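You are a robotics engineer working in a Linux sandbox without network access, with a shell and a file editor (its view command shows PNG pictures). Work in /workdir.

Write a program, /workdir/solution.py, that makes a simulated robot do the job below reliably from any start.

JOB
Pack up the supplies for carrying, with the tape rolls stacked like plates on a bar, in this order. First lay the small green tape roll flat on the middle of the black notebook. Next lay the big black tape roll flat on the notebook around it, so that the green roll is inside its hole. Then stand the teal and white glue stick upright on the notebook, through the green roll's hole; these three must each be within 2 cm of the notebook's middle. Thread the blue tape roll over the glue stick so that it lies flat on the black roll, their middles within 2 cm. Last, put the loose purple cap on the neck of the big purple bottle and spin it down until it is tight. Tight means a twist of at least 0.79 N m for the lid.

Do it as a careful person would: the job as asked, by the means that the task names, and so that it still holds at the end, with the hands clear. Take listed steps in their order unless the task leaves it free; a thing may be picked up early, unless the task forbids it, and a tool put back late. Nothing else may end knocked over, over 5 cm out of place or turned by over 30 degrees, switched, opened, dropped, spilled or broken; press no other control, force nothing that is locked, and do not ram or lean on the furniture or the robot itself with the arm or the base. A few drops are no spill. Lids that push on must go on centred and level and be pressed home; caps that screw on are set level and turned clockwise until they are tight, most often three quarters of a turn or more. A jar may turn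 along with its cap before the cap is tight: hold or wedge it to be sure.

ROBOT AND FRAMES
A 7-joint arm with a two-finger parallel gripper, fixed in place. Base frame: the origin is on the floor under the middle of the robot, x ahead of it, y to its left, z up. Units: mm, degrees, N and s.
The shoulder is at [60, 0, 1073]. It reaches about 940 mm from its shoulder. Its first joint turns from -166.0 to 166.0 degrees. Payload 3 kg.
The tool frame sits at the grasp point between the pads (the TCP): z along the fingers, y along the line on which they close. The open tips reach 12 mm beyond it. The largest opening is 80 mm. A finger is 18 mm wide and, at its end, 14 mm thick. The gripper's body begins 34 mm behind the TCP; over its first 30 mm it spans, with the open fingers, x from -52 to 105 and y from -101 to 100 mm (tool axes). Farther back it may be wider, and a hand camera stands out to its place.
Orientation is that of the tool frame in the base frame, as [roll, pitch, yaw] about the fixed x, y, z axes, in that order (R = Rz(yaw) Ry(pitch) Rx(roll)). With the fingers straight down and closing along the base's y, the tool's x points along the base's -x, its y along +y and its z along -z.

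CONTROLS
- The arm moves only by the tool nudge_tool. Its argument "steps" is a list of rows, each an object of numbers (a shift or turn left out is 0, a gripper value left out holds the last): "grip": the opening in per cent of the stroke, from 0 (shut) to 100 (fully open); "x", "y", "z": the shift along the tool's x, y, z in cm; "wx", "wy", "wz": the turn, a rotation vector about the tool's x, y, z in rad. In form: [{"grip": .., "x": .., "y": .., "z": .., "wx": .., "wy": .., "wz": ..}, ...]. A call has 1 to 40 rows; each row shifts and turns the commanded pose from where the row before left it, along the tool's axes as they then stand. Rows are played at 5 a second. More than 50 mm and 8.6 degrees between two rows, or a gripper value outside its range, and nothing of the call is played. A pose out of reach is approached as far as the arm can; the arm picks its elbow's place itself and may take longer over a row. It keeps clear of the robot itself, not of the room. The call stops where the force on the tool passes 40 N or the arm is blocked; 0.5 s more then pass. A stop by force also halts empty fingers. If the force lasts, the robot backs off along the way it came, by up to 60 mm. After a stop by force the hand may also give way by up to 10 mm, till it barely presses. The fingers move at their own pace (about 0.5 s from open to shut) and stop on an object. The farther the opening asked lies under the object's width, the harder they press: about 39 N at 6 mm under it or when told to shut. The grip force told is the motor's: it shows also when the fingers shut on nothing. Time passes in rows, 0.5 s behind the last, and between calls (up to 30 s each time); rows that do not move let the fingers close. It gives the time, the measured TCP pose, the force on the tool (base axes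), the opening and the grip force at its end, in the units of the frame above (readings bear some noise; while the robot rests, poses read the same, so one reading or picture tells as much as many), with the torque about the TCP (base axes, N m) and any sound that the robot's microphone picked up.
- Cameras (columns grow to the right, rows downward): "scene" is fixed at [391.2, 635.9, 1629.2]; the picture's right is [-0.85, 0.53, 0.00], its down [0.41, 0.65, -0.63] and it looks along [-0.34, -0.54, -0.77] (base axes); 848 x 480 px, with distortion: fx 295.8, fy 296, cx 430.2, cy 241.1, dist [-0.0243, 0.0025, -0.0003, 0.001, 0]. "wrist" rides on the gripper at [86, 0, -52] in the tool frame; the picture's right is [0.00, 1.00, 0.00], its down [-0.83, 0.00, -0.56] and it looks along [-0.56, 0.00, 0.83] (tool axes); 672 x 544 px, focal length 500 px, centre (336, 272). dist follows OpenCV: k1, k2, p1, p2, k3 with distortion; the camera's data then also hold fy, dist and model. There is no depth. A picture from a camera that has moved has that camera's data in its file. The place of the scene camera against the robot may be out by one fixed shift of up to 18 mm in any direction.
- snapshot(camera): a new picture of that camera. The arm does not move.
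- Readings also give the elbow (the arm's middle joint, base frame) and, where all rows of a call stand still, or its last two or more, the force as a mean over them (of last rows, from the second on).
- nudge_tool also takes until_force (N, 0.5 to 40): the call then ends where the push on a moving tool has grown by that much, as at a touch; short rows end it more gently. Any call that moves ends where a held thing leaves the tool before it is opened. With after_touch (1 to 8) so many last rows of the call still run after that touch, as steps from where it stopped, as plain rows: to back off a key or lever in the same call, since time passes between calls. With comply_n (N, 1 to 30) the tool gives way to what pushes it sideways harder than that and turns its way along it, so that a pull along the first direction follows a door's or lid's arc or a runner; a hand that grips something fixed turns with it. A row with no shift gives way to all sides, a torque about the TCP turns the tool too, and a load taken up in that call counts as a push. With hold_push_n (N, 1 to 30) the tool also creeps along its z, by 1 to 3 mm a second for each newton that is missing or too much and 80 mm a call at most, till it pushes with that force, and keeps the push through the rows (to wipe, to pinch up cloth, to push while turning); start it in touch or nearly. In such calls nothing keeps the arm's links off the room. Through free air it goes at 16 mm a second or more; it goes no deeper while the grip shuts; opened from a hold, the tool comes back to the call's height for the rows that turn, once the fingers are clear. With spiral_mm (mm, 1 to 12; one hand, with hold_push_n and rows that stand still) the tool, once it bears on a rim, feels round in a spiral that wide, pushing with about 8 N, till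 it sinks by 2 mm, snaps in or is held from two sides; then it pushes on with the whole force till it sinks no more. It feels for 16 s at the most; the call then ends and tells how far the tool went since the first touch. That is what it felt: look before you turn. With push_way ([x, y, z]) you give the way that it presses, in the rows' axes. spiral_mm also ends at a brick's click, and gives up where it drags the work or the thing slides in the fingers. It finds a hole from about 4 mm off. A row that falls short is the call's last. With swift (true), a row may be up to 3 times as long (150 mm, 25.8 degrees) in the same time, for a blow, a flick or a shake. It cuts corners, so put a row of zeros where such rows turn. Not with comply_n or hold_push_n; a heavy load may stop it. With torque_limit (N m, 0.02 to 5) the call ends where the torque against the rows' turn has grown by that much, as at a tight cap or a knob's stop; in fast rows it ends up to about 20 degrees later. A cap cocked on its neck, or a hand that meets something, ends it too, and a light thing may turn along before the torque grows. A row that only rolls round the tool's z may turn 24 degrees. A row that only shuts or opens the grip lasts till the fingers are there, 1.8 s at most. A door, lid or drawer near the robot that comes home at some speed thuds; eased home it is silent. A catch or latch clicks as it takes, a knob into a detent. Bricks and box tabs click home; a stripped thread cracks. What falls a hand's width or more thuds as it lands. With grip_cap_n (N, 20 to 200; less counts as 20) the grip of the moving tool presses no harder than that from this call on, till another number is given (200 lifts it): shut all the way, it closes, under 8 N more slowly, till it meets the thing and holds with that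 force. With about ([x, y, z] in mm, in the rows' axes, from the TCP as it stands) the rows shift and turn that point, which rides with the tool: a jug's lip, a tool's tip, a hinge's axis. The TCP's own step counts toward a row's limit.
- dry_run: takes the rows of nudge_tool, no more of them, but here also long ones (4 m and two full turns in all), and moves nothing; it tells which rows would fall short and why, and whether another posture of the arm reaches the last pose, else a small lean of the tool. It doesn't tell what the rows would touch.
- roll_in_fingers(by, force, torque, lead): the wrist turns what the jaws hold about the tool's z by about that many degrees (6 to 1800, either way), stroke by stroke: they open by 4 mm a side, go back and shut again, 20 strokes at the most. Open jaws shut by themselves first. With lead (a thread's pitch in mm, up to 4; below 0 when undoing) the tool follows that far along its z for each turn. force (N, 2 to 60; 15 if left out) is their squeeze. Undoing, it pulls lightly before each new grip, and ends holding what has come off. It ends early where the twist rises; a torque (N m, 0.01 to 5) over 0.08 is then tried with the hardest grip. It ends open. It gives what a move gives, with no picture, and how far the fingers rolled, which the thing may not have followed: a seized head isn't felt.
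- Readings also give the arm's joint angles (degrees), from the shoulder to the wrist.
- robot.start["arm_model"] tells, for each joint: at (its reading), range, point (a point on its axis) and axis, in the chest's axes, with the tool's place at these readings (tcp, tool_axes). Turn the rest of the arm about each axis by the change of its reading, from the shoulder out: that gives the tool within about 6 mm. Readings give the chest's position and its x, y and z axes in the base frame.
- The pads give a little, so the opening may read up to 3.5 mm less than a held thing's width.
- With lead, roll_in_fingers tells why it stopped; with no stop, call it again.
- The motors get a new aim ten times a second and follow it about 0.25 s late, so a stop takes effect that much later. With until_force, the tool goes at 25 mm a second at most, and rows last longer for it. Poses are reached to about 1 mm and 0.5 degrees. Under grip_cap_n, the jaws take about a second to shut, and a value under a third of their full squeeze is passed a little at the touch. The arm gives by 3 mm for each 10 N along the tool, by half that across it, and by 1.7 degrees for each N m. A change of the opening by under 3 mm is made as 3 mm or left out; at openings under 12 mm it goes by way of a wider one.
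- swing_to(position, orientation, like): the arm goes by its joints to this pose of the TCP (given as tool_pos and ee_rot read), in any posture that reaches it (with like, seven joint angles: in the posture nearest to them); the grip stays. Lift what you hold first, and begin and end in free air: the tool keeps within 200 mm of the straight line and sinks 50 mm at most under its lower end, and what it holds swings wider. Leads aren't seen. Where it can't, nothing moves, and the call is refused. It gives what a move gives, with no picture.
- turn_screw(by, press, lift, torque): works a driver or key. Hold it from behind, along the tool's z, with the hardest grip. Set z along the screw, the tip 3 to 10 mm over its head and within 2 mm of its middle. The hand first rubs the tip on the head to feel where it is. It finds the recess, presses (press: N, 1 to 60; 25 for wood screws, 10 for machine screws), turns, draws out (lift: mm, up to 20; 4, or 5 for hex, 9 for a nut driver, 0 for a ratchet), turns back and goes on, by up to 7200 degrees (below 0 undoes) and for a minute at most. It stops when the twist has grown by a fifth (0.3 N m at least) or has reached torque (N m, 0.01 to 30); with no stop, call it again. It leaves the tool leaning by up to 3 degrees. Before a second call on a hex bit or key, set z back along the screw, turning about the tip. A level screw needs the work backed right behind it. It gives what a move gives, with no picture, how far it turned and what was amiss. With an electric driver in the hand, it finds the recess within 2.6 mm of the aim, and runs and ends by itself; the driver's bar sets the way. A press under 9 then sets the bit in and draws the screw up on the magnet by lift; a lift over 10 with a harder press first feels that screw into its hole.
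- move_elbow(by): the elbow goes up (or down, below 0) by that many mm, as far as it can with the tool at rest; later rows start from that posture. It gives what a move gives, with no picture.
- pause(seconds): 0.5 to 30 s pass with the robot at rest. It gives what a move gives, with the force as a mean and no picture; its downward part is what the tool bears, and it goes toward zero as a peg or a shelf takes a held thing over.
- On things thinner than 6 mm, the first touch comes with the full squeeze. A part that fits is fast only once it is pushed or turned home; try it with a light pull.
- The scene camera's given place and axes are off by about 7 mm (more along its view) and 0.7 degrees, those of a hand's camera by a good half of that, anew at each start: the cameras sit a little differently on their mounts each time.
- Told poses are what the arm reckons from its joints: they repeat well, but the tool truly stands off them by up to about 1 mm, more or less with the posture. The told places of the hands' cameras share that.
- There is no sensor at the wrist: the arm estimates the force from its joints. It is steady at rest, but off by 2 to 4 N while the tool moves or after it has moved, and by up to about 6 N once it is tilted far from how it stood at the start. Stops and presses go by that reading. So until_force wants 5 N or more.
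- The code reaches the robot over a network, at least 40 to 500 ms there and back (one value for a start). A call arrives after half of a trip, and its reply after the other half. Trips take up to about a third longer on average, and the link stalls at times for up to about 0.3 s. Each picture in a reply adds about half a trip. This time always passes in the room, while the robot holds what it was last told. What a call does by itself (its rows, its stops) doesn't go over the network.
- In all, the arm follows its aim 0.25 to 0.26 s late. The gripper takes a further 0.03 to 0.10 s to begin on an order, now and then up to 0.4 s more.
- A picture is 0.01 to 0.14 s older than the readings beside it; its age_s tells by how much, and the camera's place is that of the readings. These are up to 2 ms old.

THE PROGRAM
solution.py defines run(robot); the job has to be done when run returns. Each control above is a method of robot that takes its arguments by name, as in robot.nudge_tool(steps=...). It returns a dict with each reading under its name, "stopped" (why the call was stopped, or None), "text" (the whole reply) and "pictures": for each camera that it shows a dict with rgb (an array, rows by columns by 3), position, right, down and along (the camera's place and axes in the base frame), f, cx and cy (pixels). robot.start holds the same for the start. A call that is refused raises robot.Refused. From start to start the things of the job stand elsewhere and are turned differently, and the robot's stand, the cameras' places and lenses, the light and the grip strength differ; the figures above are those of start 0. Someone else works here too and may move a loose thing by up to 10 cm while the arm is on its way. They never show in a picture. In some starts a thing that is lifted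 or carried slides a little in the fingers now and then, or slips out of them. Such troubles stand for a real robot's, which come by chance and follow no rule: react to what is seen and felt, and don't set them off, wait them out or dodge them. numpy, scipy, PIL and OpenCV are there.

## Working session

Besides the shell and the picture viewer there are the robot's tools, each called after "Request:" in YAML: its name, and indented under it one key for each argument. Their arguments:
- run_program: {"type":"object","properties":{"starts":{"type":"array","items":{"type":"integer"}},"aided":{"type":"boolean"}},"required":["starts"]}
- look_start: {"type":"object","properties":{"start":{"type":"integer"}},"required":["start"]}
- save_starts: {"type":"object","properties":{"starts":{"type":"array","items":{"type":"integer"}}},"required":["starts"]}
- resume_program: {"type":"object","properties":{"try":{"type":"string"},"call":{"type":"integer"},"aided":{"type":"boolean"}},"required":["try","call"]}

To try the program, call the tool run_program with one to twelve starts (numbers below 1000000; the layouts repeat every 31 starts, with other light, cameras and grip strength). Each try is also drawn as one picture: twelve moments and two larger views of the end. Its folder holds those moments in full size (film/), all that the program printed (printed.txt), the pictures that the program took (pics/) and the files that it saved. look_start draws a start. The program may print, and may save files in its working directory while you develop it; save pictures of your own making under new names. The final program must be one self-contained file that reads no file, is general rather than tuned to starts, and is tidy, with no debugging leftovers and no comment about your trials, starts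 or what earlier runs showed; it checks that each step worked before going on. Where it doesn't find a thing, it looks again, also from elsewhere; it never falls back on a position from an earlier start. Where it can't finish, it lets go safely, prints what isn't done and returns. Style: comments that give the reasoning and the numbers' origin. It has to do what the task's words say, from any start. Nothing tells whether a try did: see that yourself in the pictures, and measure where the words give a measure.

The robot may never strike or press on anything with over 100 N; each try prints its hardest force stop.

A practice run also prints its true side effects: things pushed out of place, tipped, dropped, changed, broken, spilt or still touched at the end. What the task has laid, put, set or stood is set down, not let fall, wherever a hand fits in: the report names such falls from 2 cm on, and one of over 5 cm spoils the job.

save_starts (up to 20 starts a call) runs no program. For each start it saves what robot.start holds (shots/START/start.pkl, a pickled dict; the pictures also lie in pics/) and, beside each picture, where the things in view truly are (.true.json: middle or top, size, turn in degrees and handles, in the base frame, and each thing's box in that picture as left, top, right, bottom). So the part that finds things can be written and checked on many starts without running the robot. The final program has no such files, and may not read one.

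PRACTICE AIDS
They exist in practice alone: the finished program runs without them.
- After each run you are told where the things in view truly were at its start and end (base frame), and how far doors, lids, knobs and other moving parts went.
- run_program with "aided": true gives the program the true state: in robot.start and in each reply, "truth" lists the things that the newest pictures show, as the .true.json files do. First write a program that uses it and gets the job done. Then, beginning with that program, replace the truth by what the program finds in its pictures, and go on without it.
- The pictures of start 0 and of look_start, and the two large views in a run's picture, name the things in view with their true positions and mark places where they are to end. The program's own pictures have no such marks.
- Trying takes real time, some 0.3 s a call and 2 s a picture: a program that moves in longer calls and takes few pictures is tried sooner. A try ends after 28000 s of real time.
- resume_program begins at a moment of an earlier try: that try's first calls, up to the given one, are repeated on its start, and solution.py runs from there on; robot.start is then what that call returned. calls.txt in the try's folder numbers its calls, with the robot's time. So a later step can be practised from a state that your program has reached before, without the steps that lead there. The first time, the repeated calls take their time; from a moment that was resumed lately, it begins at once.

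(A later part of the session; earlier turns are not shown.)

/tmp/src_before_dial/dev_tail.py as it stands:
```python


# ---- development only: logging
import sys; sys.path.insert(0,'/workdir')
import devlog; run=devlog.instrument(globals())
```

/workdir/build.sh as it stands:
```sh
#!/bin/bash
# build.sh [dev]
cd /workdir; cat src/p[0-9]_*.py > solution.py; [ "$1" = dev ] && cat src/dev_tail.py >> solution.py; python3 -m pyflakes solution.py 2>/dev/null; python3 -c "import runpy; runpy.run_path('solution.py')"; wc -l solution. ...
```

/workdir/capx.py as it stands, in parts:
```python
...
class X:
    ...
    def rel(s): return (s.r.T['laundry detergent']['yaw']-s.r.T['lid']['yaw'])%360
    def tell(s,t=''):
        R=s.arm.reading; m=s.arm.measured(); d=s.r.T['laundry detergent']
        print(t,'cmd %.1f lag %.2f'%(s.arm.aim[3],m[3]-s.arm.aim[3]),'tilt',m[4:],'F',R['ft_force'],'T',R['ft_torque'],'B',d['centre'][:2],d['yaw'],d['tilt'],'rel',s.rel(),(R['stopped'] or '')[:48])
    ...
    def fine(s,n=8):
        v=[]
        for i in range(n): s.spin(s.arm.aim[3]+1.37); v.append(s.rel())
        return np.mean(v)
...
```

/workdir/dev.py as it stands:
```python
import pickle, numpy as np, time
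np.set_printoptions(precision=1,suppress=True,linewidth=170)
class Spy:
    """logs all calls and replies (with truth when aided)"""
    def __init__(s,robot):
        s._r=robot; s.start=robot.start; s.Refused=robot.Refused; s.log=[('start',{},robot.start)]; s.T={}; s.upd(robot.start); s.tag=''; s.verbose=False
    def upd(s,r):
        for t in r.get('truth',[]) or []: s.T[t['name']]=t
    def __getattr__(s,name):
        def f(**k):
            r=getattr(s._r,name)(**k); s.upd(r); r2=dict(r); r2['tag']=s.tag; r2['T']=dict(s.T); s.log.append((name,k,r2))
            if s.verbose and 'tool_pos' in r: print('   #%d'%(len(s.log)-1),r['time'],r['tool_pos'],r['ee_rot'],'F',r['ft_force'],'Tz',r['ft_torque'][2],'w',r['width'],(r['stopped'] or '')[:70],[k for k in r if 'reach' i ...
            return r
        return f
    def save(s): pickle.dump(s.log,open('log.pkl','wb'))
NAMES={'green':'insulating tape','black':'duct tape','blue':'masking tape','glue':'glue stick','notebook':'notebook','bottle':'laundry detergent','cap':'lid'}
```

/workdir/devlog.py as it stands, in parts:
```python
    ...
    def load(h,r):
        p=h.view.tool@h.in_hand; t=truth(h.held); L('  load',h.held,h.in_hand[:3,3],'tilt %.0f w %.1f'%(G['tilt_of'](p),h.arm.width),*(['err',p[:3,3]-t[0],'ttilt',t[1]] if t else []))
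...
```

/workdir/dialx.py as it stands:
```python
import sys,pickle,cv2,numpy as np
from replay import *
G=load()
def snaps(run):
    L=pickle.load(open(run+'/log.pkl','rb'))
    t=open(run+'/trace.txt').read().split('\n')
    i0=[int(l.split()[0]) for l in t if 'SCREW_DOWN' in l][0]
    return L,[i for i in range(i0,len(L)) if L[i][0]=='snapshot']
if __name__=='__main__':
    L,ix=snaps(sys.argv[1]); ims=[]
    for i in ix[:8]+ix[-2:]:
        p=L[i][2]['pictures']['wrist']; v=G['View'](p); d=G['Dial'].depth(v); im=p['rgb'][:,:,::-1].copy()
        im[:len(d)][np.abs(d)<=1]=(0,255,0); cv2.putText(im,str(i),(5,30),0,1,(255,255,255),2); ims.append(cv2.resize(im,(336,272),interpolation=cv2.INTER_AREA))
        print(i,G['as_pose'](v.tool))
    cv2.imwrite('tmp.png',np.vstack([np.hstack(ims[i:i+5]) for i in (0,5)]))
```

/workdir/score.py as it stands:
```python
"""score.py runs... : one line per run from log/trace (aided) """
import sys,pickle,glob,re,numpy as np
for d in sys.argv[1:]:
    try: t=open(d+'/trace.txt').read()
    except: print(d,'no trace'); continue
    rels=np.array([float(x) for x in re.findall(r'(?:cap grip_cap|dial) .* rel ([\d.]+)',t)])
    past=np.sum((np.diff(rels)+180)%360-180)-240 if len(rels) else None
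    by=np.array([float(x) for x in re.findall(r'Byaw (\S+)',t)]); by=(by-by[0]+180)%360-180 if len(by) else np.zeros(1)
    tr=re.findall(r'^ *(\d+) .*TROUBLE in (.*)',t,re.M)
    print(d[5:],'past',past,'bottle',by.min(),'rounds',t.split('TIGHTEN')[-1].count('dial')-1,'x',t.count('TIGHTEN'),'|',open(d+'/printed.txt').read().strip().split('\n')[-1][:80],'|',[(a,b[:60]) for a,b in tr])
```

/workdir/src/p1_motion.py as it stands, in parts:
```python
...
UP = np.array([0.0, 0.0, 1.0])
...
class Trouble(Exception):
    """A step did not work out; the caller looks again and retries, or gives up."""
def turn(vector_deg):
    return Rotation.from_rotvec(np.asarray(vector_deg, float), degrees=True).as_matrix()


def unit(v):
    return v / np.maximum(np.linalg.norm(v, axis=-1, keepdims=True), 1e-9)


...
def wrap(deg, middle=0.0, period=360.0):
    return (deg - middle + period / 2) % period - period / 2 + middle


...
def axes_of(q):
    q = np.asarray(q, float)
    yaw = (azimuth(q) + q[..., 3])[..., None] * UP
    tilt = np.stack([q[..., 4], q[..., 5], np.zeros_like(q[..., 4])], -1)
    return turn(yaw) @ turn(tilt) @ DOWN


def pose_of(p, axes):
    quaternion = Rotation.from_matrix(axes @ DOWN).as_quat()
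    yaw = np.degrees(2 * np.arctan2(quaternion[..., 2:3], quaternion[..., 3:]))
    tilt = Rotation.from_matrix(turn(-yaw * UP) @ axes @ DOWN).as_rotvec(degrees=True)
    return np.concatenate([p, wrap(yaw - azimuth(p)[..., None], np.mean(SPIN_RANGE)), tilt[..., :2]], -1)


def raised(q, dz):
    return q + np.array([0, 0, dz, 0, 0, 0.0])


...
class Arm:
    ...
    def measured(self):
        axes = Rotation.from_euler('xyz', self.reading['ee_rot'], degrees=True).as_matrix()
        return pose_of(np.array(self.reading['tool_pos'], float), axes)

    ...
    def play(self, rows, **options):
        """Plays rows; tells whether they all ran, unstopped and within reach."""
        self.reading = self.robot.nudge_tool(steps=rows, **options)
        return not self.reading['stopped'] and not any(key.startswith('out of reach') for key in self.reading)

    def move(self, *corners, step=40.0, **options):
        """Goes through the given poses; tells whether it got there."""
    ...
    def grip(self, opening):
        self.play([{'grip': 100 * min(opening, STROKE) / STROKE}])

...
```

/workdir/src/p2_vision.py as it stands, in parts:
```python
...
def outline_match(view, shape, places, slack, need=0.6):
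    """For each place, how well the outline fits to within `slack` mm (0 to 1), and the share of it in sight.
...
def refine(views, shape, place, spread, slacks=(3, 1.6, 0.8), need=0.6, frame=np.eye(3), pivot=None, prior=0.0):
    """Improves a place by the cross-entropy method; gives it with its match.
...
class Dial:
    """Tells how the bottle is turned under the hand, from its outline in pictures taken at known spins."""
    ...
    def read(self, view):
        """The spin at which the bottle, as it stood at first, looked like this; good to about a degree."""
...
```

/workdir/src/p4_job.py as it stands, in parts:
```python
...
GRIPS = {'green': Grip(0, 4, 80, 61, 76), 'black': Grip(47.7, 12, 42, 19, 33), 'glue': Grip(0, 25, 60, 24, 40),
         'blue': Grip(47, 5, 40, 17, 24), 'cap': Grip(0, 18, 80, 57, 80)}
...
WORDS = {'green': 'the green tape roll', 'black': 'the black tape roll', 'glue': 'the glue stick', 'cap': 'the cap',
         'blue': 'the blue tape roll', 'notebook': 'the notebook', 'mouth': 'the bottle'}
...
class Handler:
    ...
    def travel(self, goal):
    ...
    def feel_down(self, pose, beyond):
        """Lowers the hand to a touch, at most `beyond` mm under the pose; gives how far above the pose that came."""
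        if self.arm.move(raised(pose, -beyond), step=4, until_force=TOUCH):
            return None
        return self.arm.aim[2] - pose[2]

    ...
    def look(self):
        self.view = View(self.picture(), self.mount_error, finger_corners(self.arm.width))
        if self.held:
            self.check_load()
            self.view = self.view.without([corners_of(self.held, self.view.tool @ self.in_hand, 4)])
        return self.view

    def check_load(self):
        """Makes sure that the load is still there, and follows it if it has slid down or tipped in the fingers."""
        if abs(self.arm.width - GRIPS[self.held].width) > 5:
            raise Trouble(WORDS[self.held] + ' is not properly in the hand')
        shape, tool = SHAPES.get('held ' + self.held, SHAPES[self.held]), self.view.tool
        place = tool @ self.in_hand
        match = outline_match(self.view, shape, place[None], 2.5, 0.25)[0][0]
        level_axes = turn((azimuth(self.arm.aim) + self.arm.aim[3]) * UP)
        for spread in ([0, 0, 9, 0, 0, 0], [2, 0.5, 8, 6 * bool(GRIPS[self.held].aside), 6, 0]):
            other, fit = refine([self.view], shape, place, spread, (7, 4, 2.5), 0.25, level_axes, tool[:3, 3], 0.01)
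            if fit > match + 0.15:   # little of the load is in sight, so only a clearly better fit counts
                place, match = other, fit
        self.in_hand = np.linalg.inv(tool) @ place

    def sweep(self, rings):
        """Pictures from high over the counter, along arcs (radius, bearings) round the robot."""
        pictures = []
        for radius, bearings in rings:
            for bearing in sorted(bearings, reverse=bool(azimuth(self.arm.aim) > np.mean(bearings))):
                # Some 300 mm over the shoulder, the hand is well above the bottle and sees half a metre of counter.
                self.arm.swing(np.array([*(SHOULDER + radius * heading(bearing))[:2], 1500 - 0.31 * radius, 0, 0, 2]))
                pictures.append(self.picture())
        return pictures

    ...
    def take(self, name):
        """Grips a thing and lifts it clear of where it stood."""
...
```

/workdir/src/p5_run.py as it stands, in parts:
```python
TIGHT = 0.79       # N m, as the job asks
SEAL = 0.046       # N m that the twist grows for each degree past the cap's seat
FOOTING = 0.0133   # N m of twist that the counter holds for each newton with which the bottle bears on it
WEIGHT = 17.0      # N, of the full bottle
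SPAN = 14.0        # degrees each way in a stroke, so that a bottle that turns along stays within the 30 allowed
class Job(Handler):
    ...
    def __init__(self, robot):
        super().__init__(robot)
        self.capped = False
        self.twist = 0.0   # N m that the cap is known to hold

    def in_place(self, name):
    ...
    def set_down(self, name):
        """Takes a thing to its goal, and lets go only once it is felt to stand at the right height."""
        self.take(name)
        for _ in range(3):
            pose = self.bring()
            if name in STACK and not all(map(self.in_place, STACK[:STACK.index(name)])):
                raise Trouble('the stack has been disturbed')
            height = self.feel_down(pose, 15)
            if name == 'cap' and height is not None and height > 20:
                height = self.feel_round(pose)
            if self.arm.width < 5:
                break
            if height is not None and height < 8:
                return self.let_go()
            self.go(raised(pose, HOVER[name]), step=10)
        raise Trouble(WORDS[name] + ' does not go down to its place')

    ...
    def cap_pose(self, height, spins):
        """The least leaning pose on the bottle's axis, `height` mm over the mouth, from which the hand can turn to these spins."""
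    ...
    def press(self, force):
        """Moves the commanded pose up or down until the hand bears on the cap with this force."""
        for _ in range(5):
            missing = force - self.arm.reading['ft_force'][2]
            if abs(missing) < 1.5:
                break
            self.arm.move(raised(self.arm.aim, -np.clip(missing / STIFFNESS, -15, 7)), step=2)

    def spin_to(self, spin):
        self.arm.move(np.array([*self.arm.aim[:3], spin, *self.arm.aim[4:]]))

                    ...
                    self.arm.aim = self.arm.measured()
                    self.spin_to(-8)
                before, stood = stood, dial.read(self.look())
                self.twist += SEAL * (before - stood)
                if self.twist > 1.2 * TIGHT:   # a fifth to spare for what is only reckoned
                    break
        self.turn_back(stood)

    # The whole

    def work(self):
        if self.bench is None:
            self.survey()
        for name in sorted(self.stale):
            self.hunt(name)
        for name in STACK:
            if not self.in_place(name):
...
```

```bash
cd /workdir; python3 - <<'E'
p='src/p5_run.py'; s=open(p).read()
a=s.index("    def spin_to(self"); b=s.index("    # The whole")
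s=s[:a]+'''    def spin_to(self, above, spin):
        self.arm.move(np.array([*above[:2], self.arm.aim[2], spin, *above[4:]]))

    def grip_cap(self, above, spin):
        """Takes the cap with the palm on its top: the palm carries the push and leaves the pads' friction for the twist."""
        self.spin_to(above, spin)
        self.press(12)
        self.arm.grip(0)
        if abs(self.arm.width - GRIPS['cap'].width) > 3:
            self.capped = False
            self.stale |= {'cap', 'mouth'}
            raise Trouble('the cap is not on the bottle')

    def release_cap(self, above, stood=None):
        """Lets go of the cap. Before that, a bottle that has turned along is turned back; unpressed, it follows."""
        if stood is not None:
            self.press(0)
            self.spin_to(above, stood)
        self.arm.grip(STROKE)
        self.go(np.array([*above[:3], self.arm.aim[3], *above[4:]]))

    def screw_down(self):
        """Turns the cap clockwise, stroke by stroke, till the bottle turns along; then tightens it.

        The arm's own estimate of the torque is too coarse for this, so the camera watches the bottle."""
        top = SHAPES['cap'].height - 3.5
        clear = self.cap_pose(top + TIP + 20, [0])
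        self.travel(clear)
        self.go(self.cap_pose(top - PALM + 16, (-SPAN, SPAN + 4)), step=10)
        self.feel_down(self.arm.aim, 30)
        above = raised(self.arm.aim, 3)
        self.go(above)
        views = {}
        for spin in np.linspace(-SPAN, SPAN, 5):
            self.spin_to(above, spin)
            views[spin] = self.look()
        dial = Dial(views)
        for _ in range(int(400 / SPAN)):   # two full turns and more
            self.grip_cap(above, SPAN)
            self.spin_to(above, -SPAN)
            stood = dial.read(self.look())
            if stood > 3 - SPAN:
                self.release_cap(above, stood)
                break
            self.release_cap(above)
        # The reckoned twist runs high if the cap creeps in the fingers, so there is a fifth to spare, and a second grip.
        for grips in range(4):
            if self.tighten(above, dial) and (not grips or self.twist < 1.2 * TIGHT):
                continue
            break
        self.go(clear, step=10)
        if self.twist < TIGHT:
            raise Trouble('the cap is not tight yet')

    def tighten(self, above, dial):
        """Tightens the cap further in one grip; tells whether it was on its seat at all.

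        The one hand cannot hold the bottle too, so it presses the bottle onto the counter."""
        self.grip_cap(above, 10)
        self.press(self.push)
        self.spin_to(above, -8)
        first = dial.read(self.look())
        if first < -2:
            self.release_cap(above, first)
            return False
        # The bottle has slid, which tells the twist so far. For the rest it is rocked: back from rest, and at once
        # sharply clockwise. Its inertia adds to the twist at each sharp turn, and the cap keeps what it gains.
        self.twist = max(self.twist, FOOTING * (WEIGHT + self.push))
        axis = np.radians(axes_of(self.arm.aim).T @ UP)
        rows = [dict(zip(('wx', 'wy', 'wz'), map(float, angle * axis))) for angle in (25.5, -25.5, 0)]
        for _ in range(6):
            self.press(self.push)
            if not self.arm.play(rows * 13, swift=True):
                self.push -= 1
                self.arm.aim = self.arm.measured()
                self.spin_to(above, -8)
        last = dial.read(self.look())
        self.twist += SEAL * (first - last)
        self.release_cap(above, last)
        return True

'''+s[b:]
s=s.replace('''        self.twist = 0.0   # N m that the cap is known to hold
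''','''        self.twist = 0.0   # N m that the cap is reckoned to hold
        self.push = 33.0   # N on the cap; calls stop at 40 N, and the force swings by some 6 N in swift rows
''')
s=s.replace('''        for grips in range(4):
            if self.tighten(above, dial) and (not grips or self.twist < 1.2 * TIGHT):
                continue
            break
''','''        for grips in range(4):
            if (grips >= 2 and self.twist > 1.2 * TIGHT) or not self.tighten(above, dial):
                break
''')
open(p,'w').write(s)
E
./build.sh dev; sed -i "s/'rounds',t.split('TIGHTEN')\[-1\].count('dial')-1,//" score.py
```

```text
1218 solution.py
```

Request:
run_program:
  starts: [50,56,36,58]
  aided: true

```text
start 50: the program ran to its end; ended at 396 s after 231 calls; force stops 2, the hardest at 40 N; side effects: none; picture: runs/042_start50/film.png
truly, at the start (base frame, mm): insulating tape middle [274.0, 514.0, 919.0], turned -124.0 degrees; notebook middle [571.0, 346.0, 916.0], turned 29.0 degrees; duct tape middle [855.0, 363.0, 934.0], turned -149.0 degrees; glue stick middle [430.0, 290.0, 958.0], turned -68.0 degrees; masking tape middle [750.0, 63.0, 922.0], turned -36.0 degrees; laundry detergent middle [238.0, 745.0, 1051.0], turned -34.0 degrees
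truly, at the end (base frame, mm): insulating tape middle [274.0, 514.0, 919.0], turned -124.0 degrees; notebook middle [571.0, 346.0, 916.0], turned 29.0 degrees; duct tape middle [855.0, 363.0, 934.0], turned -149.0 degrees; glue stick middle [430.0, 290.0, 958.0], turned -68.0 degrees; masking tape middle [750.0, 63.0, 922.0], turned -36.0 degrees; laundry detergent middle [238.0, 745.0, 1051.0], turned -35.0 degrees; lid middle [238.0, 745.0, 1177.0], turned 157.0 degrees; door key middle [404.0, 732.0, 911.0], turned 75.0 degrees; microfibre cloth middle [311.0, 980.0, 911.0], its own corners [[328.0, 783.0, 912.0], [497.0, 980.0, 911.0], [301.0, 1158.0, 911.0], [131.0, 961.0, 911.0]], 100% lying open; tape measure middle [517.0, 643.0, 943.0], turned 115.0 degrees
truly, parts that move: tool drawer slides from 0 (shut) to 420 (open) mm: 0 at the start, 0 to 0 on the way, 0 at the end; tape drawer slides from 0 (shut) to 420 (open) mm: 0 at the start, 0 to 0 on the way, 0 at the end
Done.

start 56: the program ran to its end; ended at 338 s after 209 calls; force stops 0; side effects: none; picture: runs/042_start56/film.png
truly, at the start (base frame, mm): insulating tape middle [457.0, 297.0, 919.0], turned 167.0 degrees; notebook middle [540.0, 448.0, 916.0], turned 47.0 degrees; duct tape middle [778.0, 356.0, 934.0], turned 130.0 degrees; glue stick middle [546.0, 229.0, 958.0], turned -161.0 degrees; masking tape middle [669.0, 81.0, 922.0], turned 25.0 degrees; laundry detergent middle [315.0, 665.0, 1051.0], turned 125.0 degrees
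truly, at the end (base frame, mm): insulating tape middle [457.0, 297.0, 919.0], turned 167.0 degrees; notebook middle [540.0, 448.0, 916.0], turned 47.0 degrees; duct tape middle [778.0, 356.0, 934.0], turned 130.0 degrees; glue stick middle [546.0, 229.0, 958.0], turned -161.0 degrees; masking tape middle [669.0, 81.0, 922.0], turned 25.0 degrees; laundry detergent middle [315.0, 665.0, 1051.0], turned 125.0 degrees; lid middle [315.0, 665.0, 1177.0], turned 177.0 degrees; tape measure middle [516.0, 644.0, 943.0], turned 115.0 degrees
truly, parts that move: tool drawer slides from 0 (shut) to 420 (open) mm: 0 at the start, 0 to 0 on the way, 0 at the end; tape drawer slides from 0 (shut) to 420 (open) mm: 0 at the start, 0 to 0 on the way, 0 at the end
Done.

start 36: the program ran to its end; ended at 370 s after 218 calls; force stops 2, the hardest at 40 N; side effects: none; picture: runs/042_start36/film.png
truly, at the start (base frame, mm): insulating tape middle [364.0, 483.0, 919.0], turned -10.0 degrees; notebook middle [544.0, 408.0, 916.0], turned 121.0 degrees; duct tape middle [774.0, 356.0, 934.0], turned 119.0 degrees; glue stick middle [577.0, 256.0, 958.0], turned -21.0 degrees; masking tape middle [793.0, 156.0, 922.0], turned 121.0 degrees; laundry detergent middle [431.0, 615.0, 1051.0], turned 45.0 degrees
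truly, at the end (base frame, mm): insulating tape middle [364.0, 483.0, 919.0], turned -10.0 degrees; notebook middle [544.0, 408.0, 916.0], turned 121.0 degrees; duct tape middle [774.0, 356.0, 934.0], turned 119.0 degrees; glue stick middle [577.0, 256.0, 958.0], turned -21.0 degrees; masking tape middle [793.0, 156.0, 922.0], turned 121.0 degrees; laundry detergent middle [431.0, 615.0, 1051.0], turned 44.0 degrees; lid middle [431.0, 615.0, 1177.0], turned 155.0 degrees; tape measure middle [552.0, 679.0, 943.0], turned 115.0 degrees; pencil middle [693.0, 523.0, 914.0], turned 127.0 degrees; marker pen middle [736.0, 580.0, 919.0], turned 142.0 degrees
truly, parts that move: tool drawer slides from 0 (shut) to 420 (open) mm: 0 at the start, 0 to 0 on the way, 0 at the end; tape drawer slides from 0 (shut) to 420 (open) mm: 0 at the start, 0 to 0 on the way, 0 at the end
Done.

start 58: the program ran to its end; ended at 593 s after 273 calls; force stops 4, the hardest at 40 N; side effects: none; picture: runs/042_start58/film.png
truly, at the start (base frame, mm): insulating tape middle [382.0, 433.0, 919.0], turned -30.0 degrees; notebook middle [587.0, 366.0, 916.0], turned -45.0 degrees; duct tape middle [810.0, 241.0, 934.0], turned -146.0 degrees; glue stick middle [683.0, 223.0, 958.0], turned -168.0 degrees; masking tape middle [744.0, 78.0, 922.0], turned 154.0 degrees; laundry detergent middle [483.0, 571.0, 1051.0], turned 142.0 degrees; lid middle [283.0, 608.0, 930.0], turned 45.0 degrees
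truly, at the end (base frame, mm): insulating tape middle [382.0, 433.0, 919.0], turned -30.0 degrees; notebook middle [587.0, 366.0, 916.0], turned -45.0 degrees; duct tape middle [810.0, 241.0, 934.0], turned -146.0 degrees; glue stick middle [683.0, 223.0, 958.0], turned -168.0 degrees; masking tape middle [744.0, 78.0, 922.0], turned 154.0 degrees; laundry detergent middle [482.0, 570.0, 1051.0], turned 142.0 degrees; lid middle [482.0, 570.0, 1177.0], turned 142.0 degrees; tape measure middle [587.0, 643.0, 943.0], turned 115.0 degrees; pencil middle [728.0, 488.0, 914.0], turned 127.0 degrees; marker pen middle [771.0, 544.0, 919.0], turned 142.0 degrees
truly, parts that move: tool drawer slides from 0 (shut) to 420 (open) mm: 0 at the start, 0 to 0 on the way, 0 at the end; tape drawer slides from 0 (shut) to 420 (open) mm: 0 at the start, 0 to 0 on the way, 0 at the end
Done.
```

```bash
cd /workdir; python3 score.py runs/042_*; for s in 50 58; do echo == $s; grep -m1 "grip_cap" runs/042_start$s/trace.txt | cut -c1-200;  grep -m1 -B2 -A60 TIGHTEN runs/042_start$s/trace.txt | cut -c1-170; done
```

```text
042_start36 past 23.0 bottle -24.0 x 2 | Done. | []
042_start50 past 18.0 bottle -20.0 x 3 | Done. | []
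042_start56 past 24.0 bottle -26.0 x 2 | Done. | []
042_start58 past 23.0 bottle -26.0 x 4 | Done. | []
== 50
  63   90.3   cap grip_cap [ 237.9  744.5 1169.2   14.1   -0.2  -12.3] F [2.0, 2.5, 12.2] Tz 0.19 w 57.4 B [238.0, 745.0] -34.0 0 lid 1180.0 0 rel 270.0 
 135  174.9   cap grip_cap [ 238.1  744.5 1167.    14.    -0.2  -12.2] F [1.4, 3.3, 7.8] Tz 0.18 w 56.1 B [238.0, 745.0] -35.0 0 lid 1177.0 0 rel 133.0 
 137  176.5   dial -9.50 spin -13.3 Fz 8.8 Tz 0.46 defl 5.9 z 1166.7 Byaw -39.0 rel 156.0
 142  181.4 TIGHTEN
 147  187.7   cap grip_cap [ 239.   744.3 1166.4   10.    -0.2  -12.2] F [1.5, 2.0, 11.3] Tz 0.36 w 56.8 B [239.0, 746.0] -35.0 0 lid 1177.0 0 rel 156.0 
 152  192.7   dial 3.00 spin -6.7 Fz 34.2 Tz 0.83 defl 22.3 z 1166.2 Byaw -45.0 rel 163.0
 170  241.7   dial 11.50 spin -7.0 Fz 31.0 Tz 0.72 defl 19.9 z 1166.6 Byaw -54.0 rel 159.0
 177  251.3 TIGHTEN
 182  257.1   cap grip_cap [ 238.7  744.7 1166.3   10.2   -0.1  -11.9] F [1.2, -0.2, 12.1] Tz 0.37 w 56.4 B [239.0, 747.0] -36.0 0 lid 1177.0 0 rel 158.0 
 188  262.6   dial 9.25 spin -6.9 Fz 30.8 Tz 0.57 defl 19.9 z 1166.4 Byaw -52.0 rel 160.0
 195  313.4   dial 3.50 spin -7.4 Fz 29.4 Tz 0.42 defl 20.0 z 1166.5 Byaw -46.0 rel 167.0
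 203  322.4 TIGHTEN
 208  328.4   cap grip_cap [ 238.7  744.4 1166.4   10.2   -0.1  -12.1] F [2.2, 4.4, 10.8] Tz 0.15 w 57.1 B [239.0, 746.0] -36.0 0 lid 1177.0 0 rel 167.0 
 213  333.1   dial 9.50 spin -6.9 Fz 29.3 Tz 0.72 defl 20.1 z 1166.1 Byaw -52.0 rel 168.0
 222  385.5   dial 3.50 spin -7.4 Fz 29.3 Tz 0.5 defl 20.5 z 1166.4 Byaw -46.0 rel 168.0
== 58
  63  110.1   cap grip_cap [ 482.6  571.5 1164.5   14.     0.1   -0.1] F [3.1, 0.2, 12.1] Tz -0.05 w 56.6 B [483.0, 571.0] 142.0 0 lid 1179.0 0 rel 97.0 
 143  236.5   cap grip_cap [ 481.8  571.8 1162.    13.8    0.1   -0.1] F [-0.7, 0.6, 10.2] Tz 0.0 w 57.4 B [482.0, 570.0] 140.0 0 lid 1177.0 0 rel 345.0 
 145  238.6   dial 12.75 spin -13.6 Fz 11.5 Tz 0.28 defl 5.3 z 1161.9 Byaw 116.0 rel 348.0
 149  245.3 TIGHTEN
 154  252.8   cap grip_cap [ 481.8  572.  1161.9   10.     0.    -0.2] F [-0.1, 1.6, 12.1] Tz -0.03 w 57.4 B [482.0, 570.0] 141.0 0 lid 1177.0 0 rel 347.0 
 161  261.3   dial 5.50 spin -5.8 Fz 3.4 Tz 0.2 defl 0.0 z 1161.8 Byaw 131.0 rel 353.0
 174  324.9   dial -0.75 spin -4.7 Fz 32.5 Tz 0.62 defl 19.6 z 1161.4 Byaw 138.0 rel 358.0
 180  335.6 TIGHTEN
 185  343.5   cap grip_cap [ 482.2  571.7 1161.7    9.9    0.    -0.4] F [3.8, 1.6, 11.6] Tz 0.45 w 56.6 B [483.0, 571.0] 142.0 0 lid 1177.0 0 rel 358.0 
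 191  351.1   dial 10.00 spin -6.8 Fz 32.9 Tz 0.51 defl 20.4 z 1161.4 Byaw 126.0 rel 359.0
 203  409.1   dial 11.25 spin -7.0 Fz 31.0 Tz 0.7 defl 19.7 z 1161.5 Byaw 124.0 rel 359.0
 209  419.5 TIGHTEN
 214  427.5   cap grip_cap [ 482.3  573.  1161.5   10.3   -0.1   -0.6] F [3.0, 3.7, 11.1] Tz 0.15 w 56.3 B [482.0, 571.0] 142.0 0 lid 1177.0 0 rel 359.0 
 221  435.8   dial 10.50 spin -6.8 Fz 30.0 Tz 0.47 defl 20.8 z 1161.9 Byaw 125.0 rel 0.0
 236  497.6   dial 11.25 spin -7.4 Fz 28.8 Tz 0.15 defl 19.1 z 1161.6 Byaw 124.0 rel 0.0
 242  508.1 TIGHTEN
 247  515.7   cap grip_cap [ 482.3  572.7 1161.6   10.1   -0.1   -0.5] F [0.2, 1.8, 12.6] Tz 0.18 w 56.0 B [482.0, 570.0] 142.0 0 lid 1177.0 0 rel 0.0 
 251  520.6   dial 10.50 spin -7.1 Fz 29.4 Tz 0.49 defl 19.4 z 1161.8 Byaw 125.0 rel 0.0
 265  580.6   dial 10.75 spin -7.1 Fz 27.9 Tz 0.49 defl 18.3 z 1161.4 Byaw 124.0 rel 0.0
```

```bash
cd /workdir; cat >> capx.py <<'E'
class Y(X):
    def __init__(s,robot,xy,z):
        super().__init__(robot); s.xy=xy; s.z=z; s.r.snapshot(camera='wrist'); s.tell('begin'); s.byaw=s.r.T['laundry detergent']['yaw']
    def regrip(s,lean=0,spin=10,roll=0):
        a=s.arm; a.grip(80); q=a.measured(); q[:2]=s.xy; q[2]=s.z; a.move(q); q[3:]=[spin,roll,lean]; a.move(q); s.press(12); a.grip(0); s.q=q
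    def back(s):
        s.press(0); s.spin(s.arm.aim[3]+wrap(s.byaw-s.r.T['laundry detergent']['yaw']))
    def loosen(s,lean,to):
        for k in range(4):
            if wrap(s.rel()-to)<=0: return
            s.regrip(lean,-10); s.press(33); a=s.arm
            rows=[dict(zip(('wx','wy','wz'),map(float,w*np.radians(axes_of(a.aim).T@UP)))) for w in (-25.5,25.5,0)]*4
            s.spin(0); keep=a.aim.copy()
            if not a.play(rows,swift=True): a.aim=a.measured(); keep[2]=a.aim[2]; a.move(keep)
            s.back()
    def rock2(s,F,calls,tag,P,seat=0,end=-8):
        a=s.arm; P=[p if isinstance(p,tuple) else (p,0) for p in P]
        rows=[dict(zip(('wx','wy','wz'),map(float,w*np.radians(axes_of(a.aim).T@UP))),z=dz/10) for w,dz in P]*(40//len(P)); out=[]
        s.press(F); s.spin(end); out.append('%d:'%wrap(s.rel()-seat))
        for c in range(calls):
            s.press(F); keep=a.aim.copy(); ok=a.play(rows,swift=True); out.append('%d%s'%(wrap(s.rel()-seat),'' if ok else '!'))
            if not ok: a.aim=a.measured(); keep[2]=a.aim[2]; a.move(keep)
        f=a.reading['ft_force']; B=s.r.T['laundry detergent']; s.press(0); s.spin(-8); print(tag,P and [p[0] for p in P],' '.join(out),'fine %.1f'%wrap(s.fine(6)-seat),'F',f,B['centre'][:2]); s.back()
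E
cat > solution.py <<'E'
exec(open('/workdir/capx.py').read())
def run(robot):
    x=Y(robot,[238.2,744.6],1173)
    for P in ([8.5,17,-25.5,0],[12.75,12.75,-25.5,0],[25.5,-25.5,0],[6.4,19.1,-25.5,0],[12.75,25.5,-25.5,-12.75],[8.5,8.5,8.5,-25.5,0]):
        x.loosen(-12,162); x.regrip(-12); x.rock2(32,5,'',P,150)
E
```

```text
(no output)
```

Request:
resume_program:
  try: "runs/042_start50"
  call: 142
  aided: true

```text
start 50: the program ran to its end; ended at 1127 s after 677 calls; force stops 9, the hardest at 40 N; side effects: laundry detergent/cap is still touched; picture: runs/043_start50/film.png
truly, at the start (base frame, mm): insulating tape middle [274.0, 514.0, 919.0], turned -124.0 degrees; notebook middle [571.0, 346.0, 916.0], turned 29.0 degrees; duct tape middle [855.0, 363.0, 934.0], turned -149.0 degrees; glue stick middle [430.0, 290.0, 958.0], turned -68.0 degrees; masking tape middle [750.0, 63.0, 922.0], turned -36.0 degrees; laundry detergent middle [238.0, 745.0, 1051.0], turned -34.0 degrees
truly, at the end (base frame, mm): insulating tape middle [274.0, 514.0, 919.0], turned -124.0 degrees; notebook middle [571.0, 346.0, 916.0], turned 29.0 degrees; duct tape middle [855.0, 363.0, 934.0], turned -149.0 degrees; glue stick middle [430.0, 290.0, 958.0], turned -68.0 degrees; masking tape middle [750.0, 63.0, 922.0], turned -36.0 degrees; laundry detergent middle [242.0, 757.0, 1051.0], turned -35.0 degrees; lid middle [242.0, 757.0, 1177.0], turned 157.0 degrees; door key middle [404.0, 732.0, 911.0], turned 75.0 degrees; microfibre cloth middle [311.0, 980.0, 911.0], its own corners [[328.0, 783.0, 912.0], [497.0, 980.0, 911.0], [301.0, 1158.0, 911.0], [131.0, 961.0, 911.0]], 100% lying open; tape measure middle [517.0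, 643.0, 943.0], turned 115.0 degrees; tool drawer middle [194.0, 818.0, 760.0], slid to 0.0 (shut 0.0, open 420.0)
truly, parts that move: tool drawer slides from 0 (shut) to 420 (open) mm: 0 at the start, 0 to 0 on the way, 0 at the end; tape drawer slides from 0 (shut) to 420 (open) mm: 0 at the start, 0 to 0 on the way, 0 at the end
begin cmd -9.4 lag 0.00 tilt [ -0.1 -12. ] F [1.4, 0.3, -0.9] T [-0.16, 0.07, 0.14] B [239.0, 747.0] -34.0 0 rel 156.0 
 [8.5, 17, -25.5, 0] 13: 16! 17! 16! 15! 14! fine 14.8 F [1.9, 1.0, 6.0] [239.0, 748.0]
 [12.75, 12.75, -25.5, 0] 16: 16 17 16! 17 16 fine 16.7 F [2.6, 1.2, 32.0] [238.0, 745.0]
 [25.5, -25.5, 0] 17: 18 18 17 17 18 fine 18.0 F [2.5, 1.4, 32.2] [238.0, 745.0]
 [6.4, 19.1, -25.5, 0] 18: 18 18 18 18 18 fine 18.5 F [1.6, 2.6, 32.1] [239.0, 748.0]
 [12.75, 25.5, -25.5, -12.75] 19: 18 19 19 19 19 fine 18.3 F [2.0, -1.5, 31.6] [241.0, 750.0]
 [8.5, 8.5, 8.5, -25.5, 0] 19: 19 19 19 19 19 fine 18.7 F [2.7, 3.6, 32.2] [243.0, 755.0]
```

```bash
cd /workdir; cat >> capx.py <<'E'
    def rock3(s,F,calls,tag,P=(25.5,-25.5,0),seat=0,mix=1.0):
        """about a mix of the tool's own axis (1) and the vertical (0)"""
        a=s.arm; out=[]; s.press(F); s.spin(3); mid=a.aim.copy()
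        ax=unit(mix*np.array([0,0,-1.])+(1-mix)*(axes_of(mid).T@UP)); rows=[dict(zip(('wx','wy','wz'),map(float,w*np.radians(ax)))) for w in P]*(40//len(P))
        end=pose_of(mid[:3],axes_of(mid)@turn(-12.75*ax)); a.move(end); out.append('%d:'%wrap(s.rel()-seat))
        for c in range(calls):
            s.press(F); keep=a.aim.copy(); ok=a.play(rows,swift=True); out.append('%d/%d%s'%(wrap(s.rel()-seat),s.r.T['lid']['yaw'],'' if ok else '!'))
            if not ok: a.aim=a.measured(); keep[2]=a.aim[2]; a.move(keep)
        f=a.reading['ft_force']; B=s.r.T['laundry detergent']; s.press(0); mid[2]=a.aim[2]; a.move(mid); s.spin(-8); print(tag,' '.join(out),'fine %.1f'%wrap(s.fine(6)-seat),'F',f,B['centre'][:2],B['tilt']); s.back()
E
cat > solution.py <<'E'
exec(open('/workdir/capx.py').read())
def run(robot):
    x=Y(robot,[238.2,744.6],1173)
    for k in range(2): x.regrip(-12); x.rock3(33,6,'tool',seat=150)
    x.regrip(-12); x.rock3(33,6,'half',seat=150,mix=.5)
E
```

```text
(no output)
```

Request:
resume_program:
  try: "runs/042_start50"
  call: 142
  aided: true

```text
start 50: the program ran to its end; ended at 445 s after 132 calls; force stops 1, the hardest at 40 N; side effects: laundry detergent/cap is still touched; picture: runs/044_start50/film.png
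truly, at the start (base frame, mm): insulating tape middle [274.0, 514.0, 919.0], turned -124.0 degrees; notebook middle [571.0, 346.0, 916.0], turned 29.0 degrees; duct tape middle [855.0, 363.0, 934.0], turned -149.0 degrees; glue stick middle [430.0, 290.0, 958.0], turned -68.0 degrees; masking tape middle [750.0, 63.0, 922.0], turned -36.0 degrees; laundry detergent middle [238.0, 745.0, 1051.0], turned -34.0 degrees
truly, at the end (base frame, mm): insulating tape middle [274.0, 514.0, 919.0], turned -124.0 degrees; notebook middle [571.0, 346.0, 916.0], turned 29.0 degrees; duct tape middle [855.0, 363.0, 934.0], turned -149.0 degrees; glue stick middle [430.0, 290.0, 958.0], turned -68.0 degrees; masking tape middle [750.0, 63.0, 922.0], turned -36.0 degrees; laundry detergent middle [239.0, 746.0, 1051.0], turned -33.0 degrees; lid middle [239.0, 746.0, 1177.0], turned 158.0 degrees; door key middle [404.0, 732.0, 911.0], turned 75.0 degrees; microfibre cloth middle [311.0, 980.0, 911.0], its own corners [[328.0, 783.0, 912.0], [497.0, 980.0, 911.0], [301.0, 1158.0, 911.0], [131.0, 961.0, 911.0]], 100% lying open; tape measure middle [517.0, 643.0, 943.0], turned 115.0 degrees; tool drawer middle [194.0, 818.0, 760.0], slid to 0.0 (shut 0.0, open 420.0)
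truly, parts that move: tool drawer slides from 0 (shut) to 420 (open) mm: 0 at the start, 0 to 0 on the way, 0 at the end
begin cmd -9.4 lag 0.00 tilt [ -0.1 -12. ] F [1.4, 0.3, -0.9] T [-0.16, 0.07, 0.14] B [239.0, 747.0] -34.0 0 rel 156.0 
tool 14: 12/158! 14/149 14/148 15/146 16/145 16/145 fine 15.8 F [6.6, 3.9, 31.8] [242.0, 746.0] 0
tool 16: 16/143 17/143 17/144 17/144 16/145 17/144 fine 16.7 F [8.2, 3.1, 33.2] [244.0, 746.0] 0
half 17: 17/142 17/144 18/144 18/144 18/145 19/145 fine 18.5 F [2.9, -0.2, 34.0] [239.0, 744.0] 0
```

```bash
cd /workdir; python3 - <<'E'
from dialx import *
ims=[]
for run in ('runs/042_start50','runs/040_start56'):
    L,ix=snaps(run)
    for i in (ix[-2] if '50' in run else ix[-12],ix[-1]):
        im=L[i][2]['pictures']['wrist']['rgb'][400:,170:500].astype(np.float32)
        g=cv2.GaussianBlur(im.sum(2),(0,0),sigmaX=1,sigmaY=4); h=g/cv2.GaussianBlur(g,(0,0),12)
        a=np.clip(128+(h-1)*3000,0,255).astype(np.uint8)
        ims.append(np.vstack([np.clip(im[:,:,::-1]*2,0,255).astype(np.uint8),cv2.cvtColor(a,cv2.COLOR_GRAY2BGR)]))
cv2.imwrite('v/capflank.png',np.hstack(ims))
E
python3 - <<'E'
import json,glob,numpy as np
out=[]
for s in range(31):
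    for f in glob.glob(f'/workdir/shots/{s}/pics/*scene.true.json')+glob.glob(f'/workdir/shots/{s}/pics/*wrist.true.json'):
        d=json.load(open(f)); d=d if isinstance(d,list) else d.get('things',d)
        for t in d:
            if t['name']=='laundry detergent': out.append((round(np.hypot(t['centre'][0]-60,t['centre'][1])),s))
print(sorted(set(out))[::-1])
E
```

```text
[(766, 19), (735, 13), (733, 4), (718, 5), (712, 25), (711, 27), (696, 16), (691, 18), (689, 8), (685, 30), (684, 23), (671, 20), (669, 3), (658, 15), (656, 11), (643, 24), (641, 1), (638, 14), (633, 10), (627, 17), (622, 28), (622, 7), (621, 12), (612, 0), (593, 9), (589, 21), (584, 6), (583, 29), (551, 2), (544, 26), (542, 22)]
```

View /workdir/v/capflank.png

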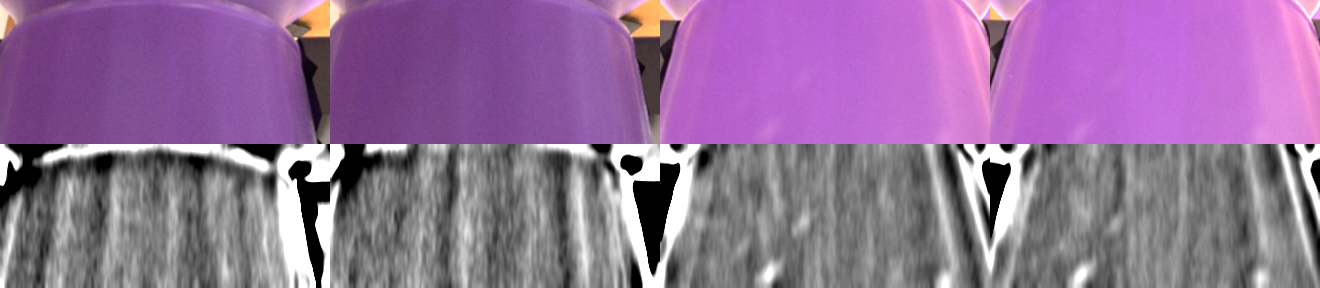

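```bash
cd /workdir; python3 - <<'E'
p='src/p4_job.py'; s=open(p).read()
a=s.index("    def check_load"); b=s.index("    def sweep")
s=s[:a]+'''    def check_load(self):
        """Makes sure that the load is still there, and follows it if it has slid down in the fingers."""
        if abs(self.arm.width - GRIPS[self.held].width) > 5:
            raise Trouble(WORDS[self.held] + ' is not properly in the hand')
        shape, place = SHAPES.get('held ' + self.held, SHAPES[self.held]), self.view.tool @ self.in_hand
        slid, match = refine([self.view], shape, place, [0, 0, 9, 0, 0, 0], (7, 4, 2.5), 0.25, prior=0.01)
        # Little of the load is in sight, so only a clearly better fit counts.
        if match > outline_match(self.view, shape, place[None], 2.5, 0.25)[0][0] + 0.15:
            self.in_hand = np.linalg.inv(self.view.tool) @ slid

'''+s[b:]
open(p,'w').write(s)
p='src/p5_run.py'; s=open(p).read()
s=s.replace("        self.take(name)\n        for _ in range(3):","        self.take(name)\n        for _ in range(2):")
open(p,'w').write(s)
E
echo > mode.txt; ./build.sh dev
```

```text
1214 solution.py
```

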